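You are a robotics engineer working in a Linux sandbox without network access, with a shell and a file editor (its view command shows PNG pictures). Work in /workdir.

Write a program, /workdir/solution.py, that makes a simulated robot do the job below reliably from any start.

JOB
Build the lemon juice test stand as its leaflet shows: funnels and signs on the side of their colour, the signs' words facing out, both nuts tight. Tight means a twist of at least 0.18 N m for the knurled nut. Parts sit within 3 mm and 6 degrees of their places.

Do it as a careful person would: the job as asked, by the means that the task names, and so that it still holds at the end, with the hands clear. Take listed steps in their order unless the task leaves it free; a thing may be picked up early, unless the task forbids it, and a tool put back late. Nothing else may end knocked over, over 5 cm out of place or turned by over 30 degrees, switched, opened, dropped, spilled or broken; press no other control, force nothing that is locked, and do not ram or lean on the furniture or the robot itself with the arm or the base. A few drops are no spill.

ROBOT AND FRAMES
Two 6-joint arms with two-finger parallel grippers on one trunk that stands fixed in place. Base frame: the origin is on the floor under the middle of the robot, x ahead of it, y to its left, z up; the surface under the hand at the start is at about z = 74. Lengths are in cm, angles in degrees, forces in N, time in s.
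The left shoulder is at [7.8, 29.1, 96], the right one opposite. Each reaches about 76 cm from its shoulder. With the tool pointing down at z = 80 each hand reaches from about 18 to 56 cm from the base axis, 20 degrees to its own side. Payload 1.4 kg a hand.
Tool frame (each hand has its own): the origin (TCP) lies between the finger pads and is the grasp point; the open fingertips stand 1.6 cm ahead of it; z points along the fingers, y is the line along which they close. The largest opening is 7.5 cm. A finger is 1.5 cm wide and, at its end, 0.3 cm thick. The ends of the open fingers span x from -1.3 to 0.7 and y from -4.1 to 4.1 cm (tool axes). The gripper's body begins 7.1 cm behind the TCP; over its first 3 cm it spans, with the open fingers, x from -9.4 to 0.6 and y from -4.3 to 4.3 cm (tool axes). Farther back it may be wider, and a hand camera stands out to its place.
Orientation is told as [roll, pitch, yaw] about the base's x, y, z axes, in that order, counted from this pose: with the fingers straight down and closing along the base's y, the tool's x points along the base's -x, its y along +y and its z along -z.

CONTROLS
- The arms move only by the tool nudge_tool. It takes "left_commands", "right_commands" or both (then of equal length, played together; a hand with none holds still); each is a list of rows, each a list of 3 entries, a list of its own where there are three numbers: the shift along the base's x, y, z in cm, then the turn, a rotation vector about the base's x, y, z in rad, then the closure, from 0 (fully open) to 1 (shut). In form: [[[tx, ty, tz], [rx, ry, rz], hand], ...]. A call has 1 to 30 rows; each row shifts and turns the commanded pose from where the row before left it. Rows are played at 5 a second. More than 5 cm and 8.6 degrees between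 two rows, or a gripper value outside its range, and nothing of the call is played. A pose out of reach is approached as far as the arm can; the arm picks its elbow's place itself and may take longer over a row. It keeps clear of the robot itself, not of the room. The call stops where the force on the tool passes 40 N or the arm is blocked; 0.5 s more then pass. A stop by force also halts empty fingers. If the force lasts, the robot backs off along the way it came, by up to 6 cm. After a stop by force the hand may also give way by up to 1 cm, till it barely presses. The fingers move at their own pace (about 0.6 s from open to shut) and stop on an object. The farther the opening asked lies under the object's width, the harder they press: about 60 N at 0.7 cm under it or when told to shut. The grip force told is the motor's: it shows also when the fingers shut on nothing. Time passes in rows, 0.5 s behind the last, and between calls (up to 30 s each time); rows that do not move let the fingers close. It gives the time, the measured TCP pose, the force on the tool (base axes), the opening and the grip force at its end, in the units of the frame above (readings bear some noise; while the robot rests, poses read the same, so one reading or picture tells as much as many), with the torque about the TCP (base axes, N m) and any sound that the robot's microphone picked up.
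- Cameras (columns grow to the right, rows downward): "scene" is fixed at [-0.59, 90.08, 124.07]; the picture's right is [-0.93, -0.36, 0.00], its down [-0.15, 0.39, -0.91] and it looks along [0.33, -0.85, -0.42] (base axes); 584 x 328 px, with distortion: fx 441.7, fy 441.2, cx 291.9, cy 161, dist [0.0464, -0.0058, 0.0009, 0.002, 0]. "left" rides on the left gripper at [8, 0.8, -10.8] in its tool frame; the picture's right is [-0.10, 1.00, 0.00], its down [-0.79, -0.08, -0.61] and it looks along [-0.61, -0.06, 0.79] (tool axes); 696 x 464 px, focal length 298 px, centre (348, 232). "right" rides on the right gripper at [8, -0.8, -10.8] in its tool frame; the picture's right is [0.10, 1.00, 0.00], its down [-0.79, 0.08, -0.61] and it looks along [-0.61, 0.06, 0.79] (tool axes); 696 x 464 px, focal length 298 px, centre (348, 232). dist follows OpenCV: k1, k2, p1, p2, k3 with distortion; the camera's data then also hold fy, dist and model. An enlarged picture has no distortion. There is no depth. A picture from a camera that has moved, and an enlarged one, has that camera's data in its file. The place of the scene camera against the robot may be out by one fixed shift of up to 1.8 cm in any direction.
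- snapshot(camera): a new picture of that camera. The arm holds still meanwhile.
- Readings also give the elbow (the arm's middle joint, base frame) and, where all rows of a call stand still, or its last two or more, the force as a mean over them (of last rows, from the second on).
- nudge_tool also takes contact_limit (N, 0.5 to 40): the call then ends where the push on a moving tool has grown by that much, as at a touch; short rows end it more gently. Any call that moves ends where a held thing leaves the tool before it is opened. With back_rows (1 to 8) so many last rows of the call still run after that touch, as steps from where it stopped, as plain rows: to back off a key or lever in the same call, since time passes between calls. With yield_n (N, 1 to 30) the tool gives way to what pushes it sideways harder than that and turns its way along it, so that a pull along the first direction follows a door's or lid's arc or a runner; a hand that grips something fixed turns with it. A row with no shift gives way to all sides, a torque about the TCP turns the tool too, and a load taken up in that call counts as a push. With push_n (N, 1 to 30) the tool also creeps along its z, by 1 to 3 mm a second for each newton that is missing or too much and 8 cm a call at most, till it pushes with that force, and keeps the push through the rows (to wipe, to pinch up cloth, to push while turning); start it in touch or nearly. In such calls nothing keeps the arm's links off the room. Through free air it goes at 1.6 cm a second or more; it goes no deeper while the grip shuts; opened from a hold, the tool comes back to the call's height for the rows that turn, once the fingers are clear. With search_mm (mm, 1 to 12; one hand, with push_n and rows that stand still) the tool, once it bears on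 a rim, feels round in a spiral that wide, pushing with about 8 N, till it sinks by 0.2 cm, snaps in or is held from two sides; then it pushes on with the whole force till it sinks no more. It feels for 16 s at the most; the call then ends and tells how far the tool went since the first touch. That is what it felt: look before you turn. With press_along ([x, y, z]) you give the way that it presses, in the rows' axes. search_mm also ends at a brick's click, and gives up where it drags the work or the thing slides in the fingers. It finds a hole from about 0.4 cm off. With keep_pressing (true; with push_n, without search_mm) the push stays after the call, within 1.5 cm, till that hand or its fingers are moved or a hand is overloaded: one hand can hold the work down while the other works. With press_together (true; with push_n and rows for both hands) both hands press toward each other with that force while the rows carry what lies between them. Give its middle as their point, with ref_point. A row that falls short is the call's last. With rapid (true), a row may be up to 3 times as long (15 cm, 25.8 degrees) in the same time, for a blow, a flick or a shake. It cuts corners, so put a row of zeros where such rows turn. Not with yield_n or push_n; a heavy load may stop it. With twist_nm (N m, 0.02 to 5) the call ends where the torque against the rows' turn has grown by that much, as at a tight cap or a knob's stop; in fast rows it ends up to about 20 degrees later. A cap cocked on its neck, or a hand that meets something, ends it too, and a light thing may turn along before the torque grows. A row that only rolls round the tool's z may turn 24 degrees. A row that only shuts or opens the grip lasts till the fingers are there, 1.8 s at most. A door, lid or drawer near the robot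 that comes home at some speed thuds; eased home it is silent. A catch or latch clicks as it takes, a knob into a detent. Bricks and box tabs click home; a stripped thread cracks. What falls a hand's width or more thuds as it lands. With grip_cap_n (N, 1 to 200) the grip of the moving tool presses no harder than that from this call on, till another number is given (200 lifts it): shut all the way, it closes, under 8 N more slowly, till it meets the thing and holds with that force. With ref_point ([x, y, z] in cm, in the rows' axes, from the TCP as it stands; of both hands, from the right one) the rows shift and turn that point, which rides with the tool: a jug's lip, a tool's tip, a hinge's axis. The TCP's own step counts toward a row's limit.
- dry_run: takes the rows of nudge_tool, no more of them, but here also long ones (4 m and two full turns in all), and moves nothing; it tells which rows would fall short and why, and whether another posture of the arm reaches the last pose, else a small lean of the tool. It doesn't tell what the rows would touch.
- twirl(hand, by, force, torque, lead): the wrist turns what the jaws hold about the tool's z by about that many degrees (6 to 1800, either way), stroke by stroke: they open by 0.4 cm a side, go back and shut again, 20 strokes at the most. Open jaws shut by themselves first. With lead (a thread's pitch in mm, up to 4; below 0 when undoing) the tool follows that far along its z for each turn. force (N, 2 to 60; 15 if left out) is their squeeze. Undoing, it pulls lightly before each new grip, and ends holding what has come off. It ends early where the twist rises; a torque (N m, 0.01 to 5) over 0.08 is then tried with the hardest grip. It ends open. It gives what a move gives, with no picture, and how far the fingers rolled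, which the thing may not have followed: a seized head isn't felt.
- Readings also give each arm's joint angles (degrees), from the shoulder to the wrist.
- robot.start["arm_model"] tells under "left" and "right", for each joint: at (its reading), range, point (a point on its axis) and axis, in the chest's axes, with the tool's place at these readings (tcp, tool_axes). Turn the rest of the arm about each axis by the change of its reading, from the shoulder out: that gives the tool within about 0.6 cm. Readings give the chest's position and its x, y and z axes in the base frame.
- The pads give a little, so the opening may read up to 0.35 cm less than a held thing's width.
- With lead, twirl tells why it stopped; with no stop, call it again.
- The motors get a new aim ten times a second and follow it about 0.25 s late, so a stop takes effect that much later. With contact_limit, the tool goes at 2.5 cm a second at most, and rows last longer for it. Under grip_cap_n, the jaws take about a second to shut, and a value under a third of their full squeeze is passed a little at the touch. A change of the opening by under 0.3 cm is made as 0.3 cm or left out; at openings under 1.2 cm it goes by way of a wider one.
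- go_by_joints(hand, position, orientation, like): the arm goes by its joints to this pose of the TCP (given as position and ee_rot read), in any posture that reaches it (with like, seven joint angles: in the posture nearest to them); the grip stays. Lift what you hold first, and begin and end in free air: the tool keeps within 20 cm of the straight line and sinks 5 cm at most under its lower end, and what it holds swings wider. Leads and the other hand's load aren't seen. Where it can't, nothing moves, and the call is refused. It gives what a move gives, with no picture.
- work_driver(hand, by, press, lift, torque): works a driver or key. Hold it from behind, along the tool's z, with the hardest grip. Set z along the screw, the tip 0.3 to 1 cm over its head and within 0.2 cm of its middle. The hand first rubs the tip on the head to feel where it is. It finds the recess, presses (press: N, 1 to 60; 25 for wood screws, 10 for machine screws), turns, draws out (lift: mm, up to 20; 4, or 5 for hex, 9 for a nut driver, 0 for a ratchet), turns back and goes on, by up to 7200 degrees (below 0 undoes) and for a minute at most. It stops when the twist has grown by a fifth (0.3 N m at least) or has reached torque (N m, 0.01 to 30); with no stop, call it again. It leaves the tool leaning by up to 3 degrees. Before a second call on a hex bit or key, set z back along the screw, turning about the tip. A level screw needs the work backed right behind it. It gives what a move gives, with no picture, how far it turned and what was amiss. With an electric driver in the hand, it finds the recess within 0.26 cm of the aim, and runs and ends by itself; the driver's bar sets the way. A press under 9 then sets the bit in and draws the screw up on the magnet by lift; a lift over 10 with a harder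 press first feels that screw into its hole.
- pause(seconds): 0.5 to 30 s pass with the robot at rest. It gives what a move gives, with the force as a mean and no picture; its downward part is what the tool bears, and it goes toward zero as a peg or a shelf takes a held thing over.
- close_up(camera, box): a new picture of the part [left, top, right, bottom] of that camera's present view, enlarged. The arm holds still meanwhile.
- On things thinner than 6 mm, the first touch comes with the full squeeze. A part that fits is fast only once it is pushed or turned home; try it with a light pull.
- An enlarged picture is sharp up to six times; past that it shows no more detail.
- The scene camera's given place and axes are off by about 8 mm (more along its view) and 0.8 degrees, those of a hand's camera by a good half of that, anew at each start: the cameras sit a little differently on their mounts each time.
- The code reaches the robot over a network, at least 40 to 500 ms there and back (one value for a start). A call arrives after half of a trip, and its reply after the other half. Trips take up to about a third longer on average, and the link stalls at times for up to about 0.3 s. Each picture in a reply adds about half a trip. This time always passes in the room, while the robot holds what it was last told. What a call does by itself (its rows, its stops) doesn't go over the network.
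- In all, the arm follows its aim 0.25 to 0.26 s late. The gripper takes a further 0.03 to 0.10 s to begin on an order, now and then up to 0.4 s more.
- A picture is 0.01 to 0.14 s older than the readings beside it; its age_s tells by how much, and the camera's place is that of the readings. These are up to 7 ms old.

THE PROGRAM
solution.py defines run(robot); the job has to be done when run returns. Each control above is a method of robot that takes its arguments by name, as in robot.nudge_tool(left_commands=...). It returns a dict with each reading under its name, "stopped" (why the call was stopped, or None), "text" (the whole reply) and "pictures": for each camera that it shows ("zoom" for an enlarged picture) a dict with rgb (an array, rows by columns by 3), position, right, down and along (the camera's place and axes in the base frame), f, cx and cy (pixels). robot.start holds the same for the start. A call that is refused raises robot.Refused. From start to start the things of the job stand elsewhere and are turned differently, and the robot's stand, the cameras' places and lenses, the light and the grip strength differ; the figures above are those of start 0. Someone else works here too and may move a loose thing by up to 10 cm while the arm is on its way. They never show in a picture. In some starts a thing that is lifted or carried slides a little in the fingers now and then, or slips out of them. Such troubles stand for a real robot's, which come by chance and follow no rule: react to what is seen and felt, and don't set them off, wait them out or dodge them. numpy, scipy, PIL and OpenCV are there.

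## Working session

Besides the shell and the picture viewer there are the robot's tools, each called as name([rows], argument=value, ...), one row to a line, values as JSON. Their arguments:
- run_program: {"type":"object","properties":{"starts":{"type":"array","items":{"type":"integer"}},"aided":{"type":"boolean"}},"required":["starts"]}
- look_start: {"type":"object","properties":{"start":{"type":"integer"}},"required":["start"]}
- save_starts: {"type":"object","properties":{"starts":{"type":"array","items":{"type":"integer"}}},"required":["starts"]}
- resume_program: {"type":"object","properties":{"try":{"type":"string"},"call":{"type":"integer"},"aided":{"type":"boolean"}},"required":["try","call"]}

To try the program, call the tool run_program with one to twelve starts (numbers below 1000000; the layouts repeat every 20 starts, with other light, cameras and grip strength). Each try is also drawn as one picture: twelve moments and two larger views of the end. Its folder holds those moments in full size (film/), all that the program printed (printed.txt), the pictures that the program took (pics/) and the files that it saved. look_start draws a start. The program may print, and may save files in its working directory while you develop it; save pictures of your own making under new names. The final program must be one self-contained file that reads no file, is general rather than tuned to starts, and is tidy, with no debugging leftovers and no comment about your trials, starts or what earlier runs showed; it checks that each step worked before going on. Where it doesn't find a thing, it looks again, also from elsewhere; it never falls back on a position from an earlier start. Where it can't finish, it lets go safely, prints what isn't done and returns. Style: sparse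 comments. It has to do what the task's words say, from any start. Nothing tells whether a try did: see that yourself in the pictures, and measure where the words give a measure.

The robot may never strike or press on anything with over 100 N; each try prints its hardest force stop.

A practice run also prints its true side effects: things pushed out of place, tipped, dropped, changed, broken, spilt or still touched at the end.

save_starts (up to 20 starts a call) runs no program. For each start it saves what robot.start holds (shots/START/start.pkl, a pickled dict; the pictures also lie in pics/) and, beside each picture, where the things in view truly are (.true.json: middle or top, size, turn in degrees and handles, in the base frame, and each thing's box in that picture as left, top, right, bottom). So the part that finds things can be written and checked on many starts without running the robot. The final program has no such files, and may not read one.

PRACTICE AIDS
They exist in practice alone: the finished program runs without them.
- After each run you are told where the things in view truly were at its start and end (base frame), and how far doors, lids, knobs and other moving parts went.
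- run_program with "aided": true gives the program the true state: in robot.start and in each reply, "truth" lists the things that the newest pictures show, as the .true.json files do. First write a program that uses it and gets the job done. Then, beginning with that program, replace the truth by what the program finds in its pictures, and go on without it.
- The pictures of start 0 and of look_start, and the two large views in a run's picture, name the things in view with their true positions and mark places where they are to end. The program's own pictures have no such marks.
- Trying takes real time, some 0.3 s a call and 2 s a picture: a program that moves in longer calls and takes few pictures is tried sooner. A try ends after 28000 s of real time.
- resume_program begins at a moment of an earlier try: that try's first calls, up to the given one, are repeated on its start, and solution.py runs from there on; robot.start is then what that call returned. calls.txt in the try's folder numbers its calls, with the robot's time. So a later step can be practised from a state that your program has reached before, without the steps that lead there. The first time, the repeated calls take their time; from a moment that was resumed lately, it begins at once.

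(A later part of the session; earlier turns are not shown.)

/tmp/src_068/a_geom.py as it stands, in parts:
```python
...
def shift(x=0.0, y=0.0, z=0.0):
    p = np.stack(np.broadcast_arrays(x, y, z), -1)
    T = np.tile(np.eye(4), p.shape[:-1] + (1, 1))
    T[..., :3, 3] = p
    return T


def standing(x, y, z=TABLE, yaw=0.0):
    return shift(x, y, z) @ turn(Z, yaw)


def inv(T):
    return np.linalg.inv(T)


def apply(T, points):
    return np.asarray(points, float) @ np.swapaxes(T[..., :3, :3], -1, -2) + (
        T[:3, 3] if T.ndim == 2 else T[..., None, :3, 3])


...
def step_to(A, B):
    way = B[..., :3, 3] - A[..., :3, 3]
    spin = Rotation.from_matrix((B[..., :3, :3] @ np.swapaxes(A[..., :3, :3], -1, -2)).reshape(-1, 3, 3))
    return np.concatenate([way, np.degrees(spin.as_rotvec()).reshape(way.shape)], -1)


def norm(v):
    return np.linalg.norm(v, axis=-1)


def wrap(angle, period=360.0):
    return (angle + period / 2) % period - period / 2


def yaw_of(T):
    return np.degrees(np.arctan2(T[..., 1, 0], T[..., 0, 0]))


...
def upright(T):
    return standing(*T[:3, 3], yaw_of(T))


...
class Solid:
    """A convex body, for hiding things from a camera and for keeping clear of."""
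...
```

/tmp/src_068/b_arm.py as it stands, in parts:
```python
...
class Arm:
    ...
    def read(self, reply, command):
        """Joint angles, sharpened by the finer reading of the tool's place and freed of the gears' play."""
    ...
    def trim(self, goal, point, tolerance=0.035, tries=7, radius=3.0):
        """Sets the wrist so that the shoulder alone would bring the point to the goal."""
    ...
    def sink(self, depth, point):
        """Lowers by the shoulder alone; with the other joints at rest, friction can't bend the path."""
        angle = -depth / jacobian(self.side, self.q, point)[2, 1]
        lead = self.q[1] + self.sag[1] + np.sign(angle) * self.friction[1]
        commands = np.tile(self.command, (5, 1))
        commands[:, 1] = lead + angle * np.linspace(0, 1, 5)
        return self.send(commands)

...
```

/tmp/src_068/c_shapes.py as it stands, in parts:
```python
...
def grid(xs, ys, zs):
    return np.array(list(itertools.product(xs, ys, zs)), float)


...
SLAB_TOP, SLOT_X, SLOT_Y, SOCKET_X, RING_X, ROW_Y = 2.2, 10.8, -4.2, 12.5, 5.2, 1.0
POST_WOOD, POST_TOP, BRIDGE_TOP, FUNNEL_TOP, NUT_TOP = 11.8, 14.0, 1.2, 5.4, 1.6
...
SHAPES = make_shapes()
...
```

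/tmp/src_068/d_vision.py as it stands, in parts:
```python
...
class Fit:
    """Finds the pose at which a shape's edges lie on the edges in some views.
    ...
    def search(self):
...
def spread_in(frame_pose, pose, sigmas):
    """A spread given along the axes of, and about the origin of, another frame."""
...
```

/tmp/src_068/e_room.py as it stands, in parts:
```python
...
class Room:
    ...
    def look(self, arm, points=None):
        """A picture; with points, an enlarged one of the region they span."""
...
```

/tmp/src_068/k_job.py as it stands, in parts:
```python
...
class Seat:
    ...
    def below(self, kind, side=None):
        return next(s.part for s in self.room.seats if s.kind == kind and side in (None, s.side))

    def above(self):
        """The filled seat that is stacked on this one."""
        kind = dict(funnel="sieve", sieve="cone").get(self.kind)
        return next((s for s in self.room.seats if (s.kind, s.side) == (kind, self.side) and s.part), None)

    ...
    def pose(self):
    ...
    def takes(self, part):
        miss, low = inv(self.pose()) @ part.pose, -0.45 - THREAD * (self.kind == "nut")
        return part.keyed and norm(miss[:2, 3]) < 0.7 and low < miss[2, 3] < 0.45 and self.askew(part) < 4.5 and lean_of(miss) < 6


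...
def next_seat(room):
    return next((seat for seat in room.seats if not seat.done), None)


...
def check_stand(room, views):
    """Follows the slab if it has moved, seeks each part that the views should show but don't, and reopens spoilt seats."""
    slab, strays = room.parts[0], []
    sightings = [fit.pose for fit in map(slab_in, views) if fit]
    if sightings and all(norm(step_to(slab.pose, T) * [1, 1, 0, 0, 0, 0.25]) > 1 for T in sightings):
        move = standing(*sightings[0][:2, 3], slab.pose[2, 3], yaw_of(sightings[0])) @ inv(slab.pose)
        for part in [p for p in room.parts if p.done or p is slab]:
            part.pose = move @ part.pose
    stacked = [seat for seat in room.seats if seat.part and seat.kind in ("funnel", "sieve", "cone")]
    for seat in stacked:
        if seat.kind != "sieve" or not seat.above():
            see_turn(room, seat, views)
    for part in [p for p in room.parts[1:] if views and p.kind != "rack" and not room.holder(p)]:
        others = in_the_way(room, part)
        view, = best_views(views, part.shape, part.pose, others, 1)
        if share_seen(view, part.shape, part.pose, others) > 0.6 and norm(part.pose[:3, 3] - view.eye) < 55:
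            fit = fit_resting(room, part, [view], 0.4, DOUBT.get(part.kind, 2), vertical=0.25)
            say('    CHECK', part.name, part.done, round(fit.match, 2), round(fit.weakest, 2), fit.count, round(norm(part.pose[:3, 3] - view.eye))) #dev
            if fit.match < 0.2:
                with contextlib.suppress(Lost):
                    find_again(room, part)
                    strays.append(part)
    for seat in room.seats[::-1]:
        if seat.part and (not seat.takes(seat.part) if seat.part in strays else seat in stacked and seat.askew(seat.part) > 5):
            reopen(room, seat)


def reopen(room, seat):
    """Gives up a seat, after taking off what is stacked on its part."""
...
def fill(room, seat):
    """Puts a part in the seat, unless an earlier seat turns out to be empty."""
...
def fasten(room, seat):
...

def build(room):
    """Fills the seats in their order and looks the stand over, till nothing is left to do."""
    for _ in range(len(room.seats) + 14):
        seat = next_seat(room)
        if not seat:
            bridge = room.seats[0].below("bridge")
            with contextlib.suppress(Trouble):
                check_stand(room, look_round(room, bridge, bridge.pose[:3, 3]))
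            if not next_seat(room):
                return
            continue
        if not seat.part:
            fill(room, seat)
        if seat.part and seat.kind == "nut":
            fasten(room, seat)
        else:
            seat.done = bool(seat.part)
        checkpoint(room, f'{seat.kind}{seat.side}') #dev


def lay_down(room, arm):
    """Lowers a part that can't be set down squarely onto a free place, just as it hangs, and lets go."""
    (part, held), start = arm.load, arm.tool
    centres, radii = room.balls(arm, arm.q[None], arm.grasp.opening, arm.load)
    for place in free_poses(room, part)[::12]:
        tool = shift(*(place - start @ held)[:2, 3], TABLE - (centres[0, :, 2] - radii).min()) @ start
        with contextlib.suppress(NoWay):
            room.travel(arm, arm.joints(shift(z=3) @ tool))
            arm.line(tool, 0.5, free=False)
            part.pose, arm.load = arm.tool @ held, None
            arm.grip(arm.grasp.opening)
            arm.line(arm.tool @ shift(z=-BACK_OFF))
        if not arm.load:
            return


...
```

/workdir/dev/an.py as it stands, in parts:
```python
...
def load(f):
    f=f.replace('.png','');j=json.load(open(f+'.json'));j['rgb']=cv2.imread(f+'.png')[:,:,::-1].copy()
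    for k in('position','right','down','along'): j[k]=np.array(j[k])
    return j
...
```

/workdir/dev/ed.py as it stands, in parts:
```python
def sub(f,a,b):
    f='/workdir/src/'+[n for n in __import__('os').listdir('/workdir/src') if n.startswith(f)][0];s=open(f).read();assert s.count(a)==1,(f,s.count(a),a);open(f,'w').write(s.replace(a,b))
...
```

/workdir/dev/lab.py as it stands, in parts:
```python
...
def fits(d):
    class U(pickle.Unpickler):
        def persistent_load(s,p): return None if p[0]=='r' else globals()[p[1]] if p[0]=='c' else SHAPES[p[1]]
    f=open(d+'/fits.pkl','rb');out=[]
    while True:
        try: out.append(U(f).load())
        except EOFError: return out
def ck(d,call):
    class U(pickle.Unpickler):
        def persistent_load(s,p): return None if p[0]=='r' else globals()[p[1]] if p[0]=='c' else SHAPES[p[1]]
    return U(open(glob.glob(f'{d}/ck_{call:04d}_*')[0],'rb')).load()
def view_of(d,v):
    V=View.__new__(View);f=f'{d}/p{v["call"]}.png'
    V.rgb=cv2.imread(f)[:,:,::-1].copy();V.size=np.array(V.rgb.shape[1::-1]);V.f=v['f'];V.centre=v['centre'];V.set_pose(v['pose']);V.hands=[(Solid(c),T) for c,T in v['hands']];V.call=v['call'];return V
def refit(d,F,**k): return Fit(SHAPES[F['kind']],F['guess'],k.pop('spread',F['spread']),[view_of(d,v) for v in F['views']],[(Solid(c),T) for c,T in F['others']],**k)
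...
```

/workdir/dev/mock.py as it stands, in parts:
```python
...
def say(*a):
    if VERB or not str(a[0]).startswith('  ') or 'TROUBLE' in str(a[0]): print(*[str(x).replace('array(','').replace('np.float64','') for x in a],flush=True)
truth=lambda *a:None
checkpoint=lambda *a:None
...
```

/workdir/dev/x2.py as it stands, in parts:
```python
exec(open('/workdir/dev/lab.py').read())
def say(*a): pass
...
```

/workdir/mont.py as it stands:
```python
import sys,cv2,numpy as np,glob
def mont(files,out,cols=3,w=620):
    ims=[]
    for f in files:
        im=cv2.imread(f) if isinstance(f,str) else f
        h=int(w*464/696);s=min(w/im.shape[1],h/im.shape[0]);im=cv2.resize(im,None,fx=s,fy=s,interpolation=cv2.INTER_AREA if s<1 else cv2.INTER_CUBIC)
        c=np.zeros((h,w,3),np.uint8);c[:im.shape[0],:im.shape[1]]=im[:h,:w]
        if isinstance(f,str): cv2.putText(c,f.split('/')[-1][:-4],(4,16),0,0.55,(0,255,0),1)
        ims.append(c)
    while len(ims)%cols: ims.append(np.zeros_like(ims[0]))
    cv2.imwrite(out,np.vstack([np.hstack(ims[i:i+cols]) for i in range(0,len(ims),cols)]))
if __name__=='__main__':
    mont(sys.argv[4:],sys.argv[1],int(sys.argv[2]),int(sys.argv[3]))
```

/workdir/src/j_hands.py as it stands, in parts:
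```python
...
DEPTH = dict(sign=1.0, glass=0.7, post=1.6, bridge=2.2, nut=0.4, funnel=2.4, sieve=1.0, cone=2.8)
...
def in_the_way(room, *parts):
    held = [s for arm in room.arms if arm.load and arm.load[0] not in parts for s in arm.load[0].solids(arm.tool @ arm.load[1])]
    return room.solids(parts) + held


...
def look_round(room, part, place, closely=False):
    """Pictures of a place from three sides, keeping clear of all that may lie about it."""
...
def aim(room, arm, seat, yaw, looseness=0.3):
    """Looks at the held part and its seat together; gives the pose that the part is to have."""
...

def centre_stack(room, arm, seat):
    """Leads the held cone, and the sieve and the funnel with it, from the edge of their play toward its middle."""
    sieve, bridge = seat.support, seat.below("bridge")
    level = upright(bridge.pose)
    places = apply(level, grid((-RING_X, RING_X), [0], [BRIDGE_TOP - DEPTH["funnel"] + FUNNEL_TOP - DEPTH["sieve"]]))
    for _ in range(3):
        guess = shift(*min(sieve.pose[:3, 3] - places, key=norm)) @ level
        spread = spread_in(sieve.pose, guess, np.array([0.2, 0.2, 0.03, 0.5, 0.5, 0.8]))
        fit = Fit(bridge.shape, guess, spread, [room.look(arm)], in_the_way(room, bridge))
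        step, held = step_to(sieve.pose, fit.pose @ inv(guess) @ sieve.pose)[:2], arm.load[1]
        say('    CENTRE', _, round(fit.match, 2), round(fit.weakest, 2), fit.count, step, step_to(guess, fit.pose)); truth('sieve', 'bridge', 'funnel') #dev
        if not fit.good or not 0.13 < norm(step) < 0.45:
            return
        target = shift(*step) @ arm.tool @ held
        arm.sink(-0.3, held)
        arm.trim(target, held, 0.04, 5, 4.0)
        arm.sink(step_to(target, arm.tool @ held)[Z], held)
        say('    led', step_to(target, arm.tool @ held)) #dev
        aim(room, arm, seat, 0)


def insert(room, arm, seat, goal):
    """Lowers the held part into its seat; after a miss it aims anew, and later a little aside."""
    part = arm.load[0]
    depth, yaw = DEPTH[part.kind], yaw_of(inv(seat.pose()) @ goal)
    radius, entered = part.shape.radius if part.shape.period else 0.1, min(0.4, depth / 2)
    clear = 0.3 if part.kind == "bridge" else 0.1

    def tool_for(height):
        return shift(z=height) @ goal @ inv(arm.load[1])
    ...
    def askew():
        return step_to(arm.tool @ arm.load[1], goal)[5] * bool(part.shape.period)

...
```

```bash
cd /workdir && cat > /tmp/t9.py <<'EOF'
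exec(open('/workdir/dev/lab.py').read())
d='runs/069_start187'
for F in fits(d):
    c=F['views'][-1]['call']
    if F['kind']=='funnel' and c in(837,839,844,850,988) and np.abs(F['spread'][3:]).max()<2.6:
        tool=[T for _,T in F['views'][-1]['hands']][6]
        a=refit(d,F);out=[(round(a.worth,2),round(a.match,2),round(step_to(F['guess'],a.pose)[5],1))]
        for yaw in(4,8):
            S=F['spread'].copy()
            piv=standing(*(tool if c!=988 else F['guess'])[:3,3])
            extra=spread_in(piv,F['guess'],np.array([0,0,0,0,0,yaw]))
            C=S@S.T+extra@extra.T;S=np.linalg.cholesky(C+1e-9*np.eye(6))
            b=refit(d,F,spread=S);out.append((round(b.worth,2),round(b.match,2),round(step_to(F['guess'],b.pose)[5],1)))
        print(c,str(out).replace('np.float64',''))
EOF
python3 /tmp/t9.py
```

```text
837 [((0.77), (0.56), (0.5)), ((0.8), (0.55), (0.8)), ((0.8), (0.56), (0.8))]
839 [((0.8), (0.58), (-0.0)), ((0.79), (0.58), (-0.2)), ((0.79), (0.58), (-0.2))]
844 [((0.74), (0.56), (-0.4)), ((0.74), (0.57), (-0.6)), ((0.73), (0.56), (-0.6))]
850 [((0.75), (0.56), (-0.0)), ((0.75), (0.56), (-0.1)), ((0.75), (0.56), (-0.1))]
988 [((0.96), (0.76), (3.7)), ((1.04), (0.79), (4.8)), ((1.04), (0.79), (4.9))]
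988 [((0.96), (0.76), (3.6)), ((1.04), (0.79), (4.8)), ((1.04), (0.79), (4.9))]
```

```bash
cd /workdir && cat > /tmp/t10.py <<'EOF'
exec(open('/workdir/dev/lab.py').read())
for d in sorted(glob.glob('runs/069_start*')):
    FS=fits(d);L=pickle.load(open(d+'/log.pkl','rb'))
    room=ck(d,int(glob.glob(d+'/ck_*sieve-1.pkl')[-1].split('ck_')[1][:4]))
    for i,F in enumerate(FS):
        if F['kind']=='bridge' and abs(F['spread'][2,2]-.03)<.005 and FS[i-1]['kind']=='sieve':
            S=FS[i-1]['pose'];fun=min((p for p in room.parts if p.kind=='funnel'),key=lambda p:norm(p.pose[:2,3]-S[:2,3]))
            level=upright(fun.pose);place=apply(level,np.array([0,0,FUNNEL_TOP-1]));guess=shift(*S[:3,3]-place)@level
            oth=[(Solid(c),T) for c,T in F['others'] if not(norm(T[:3,3]-fun.pose[:3,3])<1)]+[(s,F['pose']) for s in SHAPES['bridge'].solids]
            f=Fit(fun.shape,guess,spread_in(S,guess,np.array([.2,.2,.03,.5,.5,.8])),[view_of(d,F['views'][0])],oth)
            st=step_to(S,f.pose@inv(guess)@S)[:2];sb=step_to(S,F['pose']@inv(F['guess'])@S)[:2]
            T=L[F['views'][0]['call']][2]['truth'];ts=[t for t in T if 'sieve' in t['name']];tf=[t for t in T if fun.name in t['name']]
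            o=''
            if ts and tf:
                b=np.radians(tf[0]['yaw']);c=np.array(tf[0]['centre'][:2])+.93*np.array([-np.sin(b),np.cos(b)]);o=min((c-t['centre'][:2] for t in ts),key=norm)
            print(d[-3:],F['views'][0]['call'],'bridge',sb,'funnel',st,round(f.match,2),round(f.weakest,2),f.count,'true vs funnel',o)
EOF
python3 /tmp/t10.py
```

```text
176 818 bridge [-0.16 -0.04] funnel [-0.    0.06] 0.63 0.49 65 true vs funnel [-0.17  0.03]
176 828 bridge [-0.14 -0.1 ] funnel [-0.13  0.02] 0.63 0.57 76 true vs funnel [-0.07  0.03]
176 838 bridge [-0.11  0.02] funnel [-0.01  0.05] 0.59 0.4 65 true vs funnel [-0.07  0.03]
176 871 bridge [ 0.15 -0.01] funnel [ 0.16 -0.01] 0.66 0.57 45 true vs funnel [ 0.03 -0.05]
176 879 bridge [-0.03 -0.03] funnel [-0.02 -0.01] 0.68 0.58 49 true vs funnel [-0.07  0.06]
177 886 bridge [ 0.05 -0.11] funnel [ 0.1  -0.01] 0.7 0.64 48 true vs funnel [ 0.13 -0.06]
177 924 bridge [0.11 0.13] funnel [0.08 0.12] 0.54 0.38 64 true vs funnel [0.03 0.04]
177 932 bridge [0.14 0.04] funnel [ 0.13 -0.01] 0.55 0.46 64 true vs funnel [ 0.03 -0.06]
177 942 bridge [-0.02  0.02] funnel [0.09 0.01] 0.53 0.39 64 true vs funnel [ 0.03 -0.06]
178 793 bridge [-0.    0.02] funnel [0.12 0.01] 0.71 0.55 49 true vs funnel [0.03 0.  ]
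178 827 bridge [-0.12  0.  ] funnel [ 0.04 -0.05] 0.76 0.71 41 true vs funnel [ 0.03 -0.1 ]
179 935 bridge [-0.12 -0.11] funnel [ 0.01 -0.08] 0.54 0.49 65 true vs funnel [-0.08 -0.  ]
179 941 bridge [ 0.05 -0.03] funnel [ 0.08 -0.  ] 0.54 0.49 65 true vs funnel [0.02 0.1 ]
179 1001 bridge [-0.08  0.07] funnel [0.07 0.03] 0.63 0.49 49 true vs funnel [0.03 0.05]
180 803 bridge [ 0.03 -0.16] funnel [ 0.09 -0.06] 0.71 0.64 47 true vs funnel [ 0.01 -0.09]
180 811 bridge [ 0.03 -0.13] funnel [ 0.07 -0.05] 0.66 0.53 47 true vs funnel [0.01 0.01]
180 820 bridge [-0.05  0.05] funnel [0.02 0.07] 0.65 0.59 46 true vs funnel [-0.09  0.01]
180 849 bridge [ 0.13 -0.02] funnel [ 0.06 -0.06] 0.56 0.5 48 true vs funnel [ 0.01 -0.09]
181 815 bridge [0.23 0.14] funnel [0.17 0.01] 0.66 0.52 44 true vs funnel [0.13 0.05]
181 822 bridge [0.19 0.08] funnel [ 0.15 -0.03] 0.67 0.57 44 true vs funnel [ 0.13 -0.05]
181 828 bridge [ 0.07 -0.  ] funnel [ 0.07 -0.08] 0.66 0.57 48 true vs funnel [-0.07 -0.05]
181 870 bridge [-0.  0.] funnel [0.13 0.08] 0.58 0.4 43 true vs funnel [0.13 0.06]
182 838 bridge [-0.13  0.09] funnel [-0.01  0.01] 0.7 0.56 49 true vs funnel [-0.07 -0.06]
182 846 bridge [-0.11  0.01] funnel [ 0.02 -0.01] 0.71 0.58 48 true vs funnel [-0.07 -0.06]
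182 883 bridge [-0.07  0.14] funnel [ 0.03 -0.04] 0.65 0.48 64 true vs funnel [-0.07  0.04]
182 890 bridge [-0.12  0.09] funnel [-0.02 -0.06] 0.64 0.44 64 true vs funnel [-0.07  0.04]
182 896 bridge [-0.08  0.04] funnel [-0.01 -0.1 ] 0.64 0.47 64 true vs funnel [-0.07 -0.06]
183 926 bridge [-0.15 -0.05] funnel [0.01 0.05] 0.62 0.52 59 true vs funnel [-0.1   0.04]
183 933 bridge [-0.09 -0.11] funnel [0.04 0.05] 0.61 0.5 61 true vs funnel [-0.1  -0.06]
183 940 bridge [-0.1  -0.04] funnel [0.01 0.04] 0.54 0.42 62 true vs funnel [-0.11 -0.04]
183 977 bridge [-0.07 -0.08] funnel [0.1  0.03] 0.65 0.57 65 true vs funnel [-0.   -0.06]
186 1045 bridge [-0.16 -0.02] funnel [-0.03  0.02] 0.68 0.57 48 true vs funnel [-0.07  0.02]
186 1053 bridge [-0.11 -0.01] funnel [0.   0.03] 0.67 0.55 47 true vs funnel [-0.07  0.02]
186 1090 bridge [-0.14 -0.03] funnel [0.01 0.01] 0.63 0.52 50 true vs funnel [-0.08  0.  ]
186 1096 bridge [-0.09 -0.03] funnel [ 0.02 -0.01] 0.58 0.53 49 true vs funnel [-0.08  0.  ]
187 1160 bridge [-0.05 -0.17] funnel [ 0.06 -0.13] 0.54 0.43 65 true vs funnel [ 0.09 -0.13]
187 1166 bridge [ 0.05 -0.14] funnel [ 0.16 -0.08] 0.56 0.45 64 true vs funnel [ 0.09 -0.03]
187 1173 bridge [ 0.13 -0.08] funnel [ 0.17 -0.03] 0.56 0.47 63 true vs funnel [ 0.09 -0.03]
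187 1218 bridge [0.18 0.05] funnel [0.04 0.06] 0.38 0.18 66 true vs funnel [0.21 0.01]
187 1227 bridge [0.16 0.01] funnel [0.12 0.05] 0.38 0.29 63 true vs funnel [0.11 0.01]
187 1233 bridge [0.01 0.07] funnel [0.03 0.07] 0.42 0.23 64 true vs funnel [-0.09  0.01]
191 1086 bridge [ 0.13 -0.11] funnel [ 0.1  -0.04] 0.85 0.83 17 true vs funnel [-0.02  0.03]
191 1094 bridge [-0.16  0.02] funnel [-0.02  0.02] 0.8 0.73 18 true vs funnel [-0.02  0.01]
191 1102 bridge [-0.06  0.04] funnel [0.06 0.05] 0.79 0.74 18 true vs funnel [-0.02  0.11]
191 1136 bridge [0.12 0.11] funnel [0.06 0.01] 0.88 0.82 17 true vs funnel [-0.01 -0.02]
191 1143 bridge [ 0.05 -0.03] funnel [ 0.03 -0.06] 0.78 0.72 17 true vs funnel [-0.01 -0.02]
251 1014 bridge [-0.16  0.06] funnel [-0.03 -0.  ] 0.84 0.77 18 true vs funnel [-0.12  0.05]
251 1021 bridge [-0.08  0.04] funnel [ 0.   -0.01] 0.77 0.75 18 true vs funnel [-0.02  0.05]
251 1054 bridge [-0.05 -0.1 ] funnel [ 0.07 -0.07] 0.83 0.78 17 true vs funnel [-0.1  -0.08]
```

```bash
cd /workdir && mkdir -p /tmp/src_069 && cp src/*.py /tmp/src_069/ && cat > /tmp/e2.py <<'EOF'
exec(open('/workdir/dev/ed.py').read())
s=open('src/j_hands.py').read()
a=s.index('def centre_stack');b=s.index('def insert(')
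s=s[:a]+'''def way_to_middle(room, view, seat):
    """The step that puts a cone's sieve over the bridge's hole or, where the bridge is hidden, in the middle of its funnel."""
    sieve, rise = seat.support, FUNNEL_TOP - DEPTH["sieve"]
    holes = grid((-RING_X, RING_X), [0], [BRIDGE_TOP - DEPTH["funnel"] + rise])
    for base, places in ((seat.below("bridge"), holes), (seat.below("funnel", seat.side), grid([0], [0], [rise]))):
        level = upright(base.pose)
        guess = shift(*min(sieve.pose[:3, 3] - apply(level, places), key=norm)) @ level
        spread = spread_in(sieve.pose, guess, np.array([0.2, 0.2, 0.03, 0.5, 0.5, 0.8]))
        fit = Fit(base.shape, guess, spread, [view], in_the_way(room, base))
        say('    CENTRE', base.kind, round(fit.match, 2), round(fit.weakest, 2), fit.count, step_to(sieve.pose, fit.pose @ inv(guess) @ sieve.pose)[:2]); truth('sieve', 'bridge', 'funnel') #dev
        if fit.good:
            return step_to(sieve.pose, fit.pose @ inv(guess) @ sieve.pose)[:2]
    return np.zeros(2)


def centre_stack(room, arm, seat):
    """Leads the held cone, and the sieve and the funnel with it, from the edge of their play toward its middle."""
    for _ in range(3):
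        step, held = way_to_middle(room, room.look(arm), seat), arm.load[1]
        if not 0.12 < norm(step) < 0.45:
            return
        target = shift(*step) @ arm.tool @ held
        arm.sink(-0.3, held)
        arm.trim(target, held, 0.04, 5, 4.0)
        arm.sink(step_to(target, arm.tool @ held)[Z], held)
        say('    led', step_to(target, arm.tool @ held)) #dev
        aim(room, arm, seat, 0)


'''+s[b:]
open('src/j_hands.py','w').write(s)
sub('k_', '''        if seat.part and (not seat.takes(seat.part) if seat.part in strays else seat in stacked and seat.askew(seat.part) > 5):
            reopen(room, seat)
''', '''        limit = 4 if seat.kind == "funnel" and not seat.above() else 5
        if seat.part and (not seat.takes(seat.part) if seat.part in strays else seat in stacked and seat.askew(seat.part) > limit):
            reopen(room, seat)
''')
s=open('src/k_job.py').read()
a=s.index('def build(');b=s.index('def lay_down(')
s=s[:a]+'''def build(room):
    """Fills the seats in their order; looks the stand over before the sieves hide the funnels, and at the end."""
    for _ in range(len(room.seats) + 14):
        seat = next_seat(room)
        if not seat:
            return
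        if not seat.part:
            fill(room, seat)
        if seat.part and seat.kind == "nut":
            fasten(room, seat)
        else:
            seat.done = bool(seat.part)
        checkpoint(room, f'{seat.kind}{seat.side}') #dev
        following = next_seat(room)
        if not following or (seat.kind, following.kind) == ("funnel", "sieve"):
            bridge = seat.below("bridge")
            with contextlib.suppress(Trouble):
                check_stand(room, look_round(room, bridge, bridge.pose[:3, 3]))


'''+s[b:]
open('src/k_job.py','w').write(s)
EOF
python3 /tmp/e2.py && python3 mk.py && for i in 0 8; do timeout 250 python3 dev/mock.py $i -v 2>&1 | grep -E -A1 "TURN|CENTRE|Traceback|layout|Error" | cut -c1-120 | tail -14; done; grep -n "class Trouble\|class Lost\|class NoWay\|class Astray\|class Amiss" -A2 src/*.py
```

```text
--
    TURN red funnel [0. 0. 0.] 0.0
    see blue funnel 0.9 0.9 99 [0. 0. 0. 0. 0. 0.]
--
    TURN blue funnel [0. 0. 0.] 0.0
    see cone 0.9 0.9 99 [0. 0. 0. 0. 0. 0.]
--
    TURN cone [0. 0. 0.] 0.0
    see cone 0.9 0.9 99 [0. 0. 0. 0. 0. 0.]
--
    TURN cone [0. 0. 0.] 0.0
    see blue sign 0.9 0.9 99 [0. 0. 0. 0. 0. 0.]
--
layout 0 sim 1284 calls 875 cpu 17
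--
    TURN red funnel [0. 0. 0.] 0.0
    see blue funnel 0.9 0.9 99 [0. 0. 0. 0. 0. 0.]
--
    TURN blue funnel [0. 0. 0.] 0.0
    see cone 0.9 0.9 99 [0. 0. 0. 0. 0. 0.]
--
    TURN cone [0. 0. 0.] 0.0
    see cone 0.9 0.9 99 [0. 0. 0. 0. 0. 0.]
--
    TURN cone [0. 0. 0.] 0.0
    see nut 0.9 0.9 99 [0. 0. 0. 0. 0. 0.]
--
layout 8 sim 1481 calls 1024 cpu 49
src/a_geom.py:23:class Trouble(Exception):
src/a_geom.py-24-    """A step did not work out."""
src/a_geom.py-25-
--
src/a_geom.py:27:class NoWay(Trouble):
src/a_geom.py-28-    """A move can't be made; the arm has not stirred."""
src/a_geom.py-29-
--
src/a_geom.py:31:class Astray(Trouble):
src/a_geom.py-32-    """A part has left the fingers, or is not where it was thought to be."""
src/a_geom.py-33-
--
src/a_geom.py:35:class Amiss(Trouble):
src/a_geom.py-36-    """What a part is to go into does not show where it should, or does not take it."""
src/a_geom.py-37-
--
src/a_geom.py:39:class Lost(Exception):
src/a_geom.py-40-    """A part is nowhere to be found."""
src/a_geom.py-41-
```

```bash
cd /workdir && cat > /tmp/t11.py <<'EOF'
import re,glob,ast,numpy as np,pickle
# final look-over: believed funnel turn against the true one
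E=[]
exec(open('/workdir/dev/lab.py').read())
for d in sorted(glob.glob('runs/069_start*')+glob.glob('runs/05[67]_start*')):
    L=pickle.load(open(d+'/log.pkl','rb'));tr={}
    for l in L:
        for t in (l and l[2].get('truth')) or []: tr[t['name']]=t
    room=ck(d,max(int(f.split('ck_')[1][:4]) for f in glob.glob(d+'/ck_*')))
    say_=open(d+'/say.txt').read().split('\nCK')[-1]
    for s in room.seats:
        if s.kind=='funnel' and s.part:
            m=re.search(r'TURN '+s.part.name+r' \[(.*?)\]',say_)
            if not m: continue
            t=np.array(m[1].split(),float);b=wrap(yaw_of(inv(s.pose())@s.part.pose));true=wrap(tr[s.part.name]['yaw']-tr['marble slab']['yaw'])
            E.append((b,b+(np.median(t) if len(t)>1 and np.ptp(t)<4 else 0),true,len(t)))
E=np.array(E);print(len(E),'before',np.std(E[:,0]-E[:,2]),np.abs(E[:,0]-E[:,2]).max(),'after',np.std(E[:,1]-E[:,2]),np.abs(E[:,1]-E[:,2]).max(),np.mean(E[:,1]-E[:,2]));print(np.sort(np.abs(E[:,1]))[-8:],np.sort(np.abs(E[:,2]))[-8:],np.bincount(E[:,3].astype(int)))
EOF
python3 /tmp/t11.py
```

```text
60 before 0.8795223451155162 3.276930781616329 after 0.8463406006994565 3.276930781616329 -0.18675264718267157
[1.79 1.83 1.9  2.02 2.09 2.35 3.06 3.71] [1. 2. 2. 2. 3. 3. 4. 4.] [ 0  0  0 60]
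```

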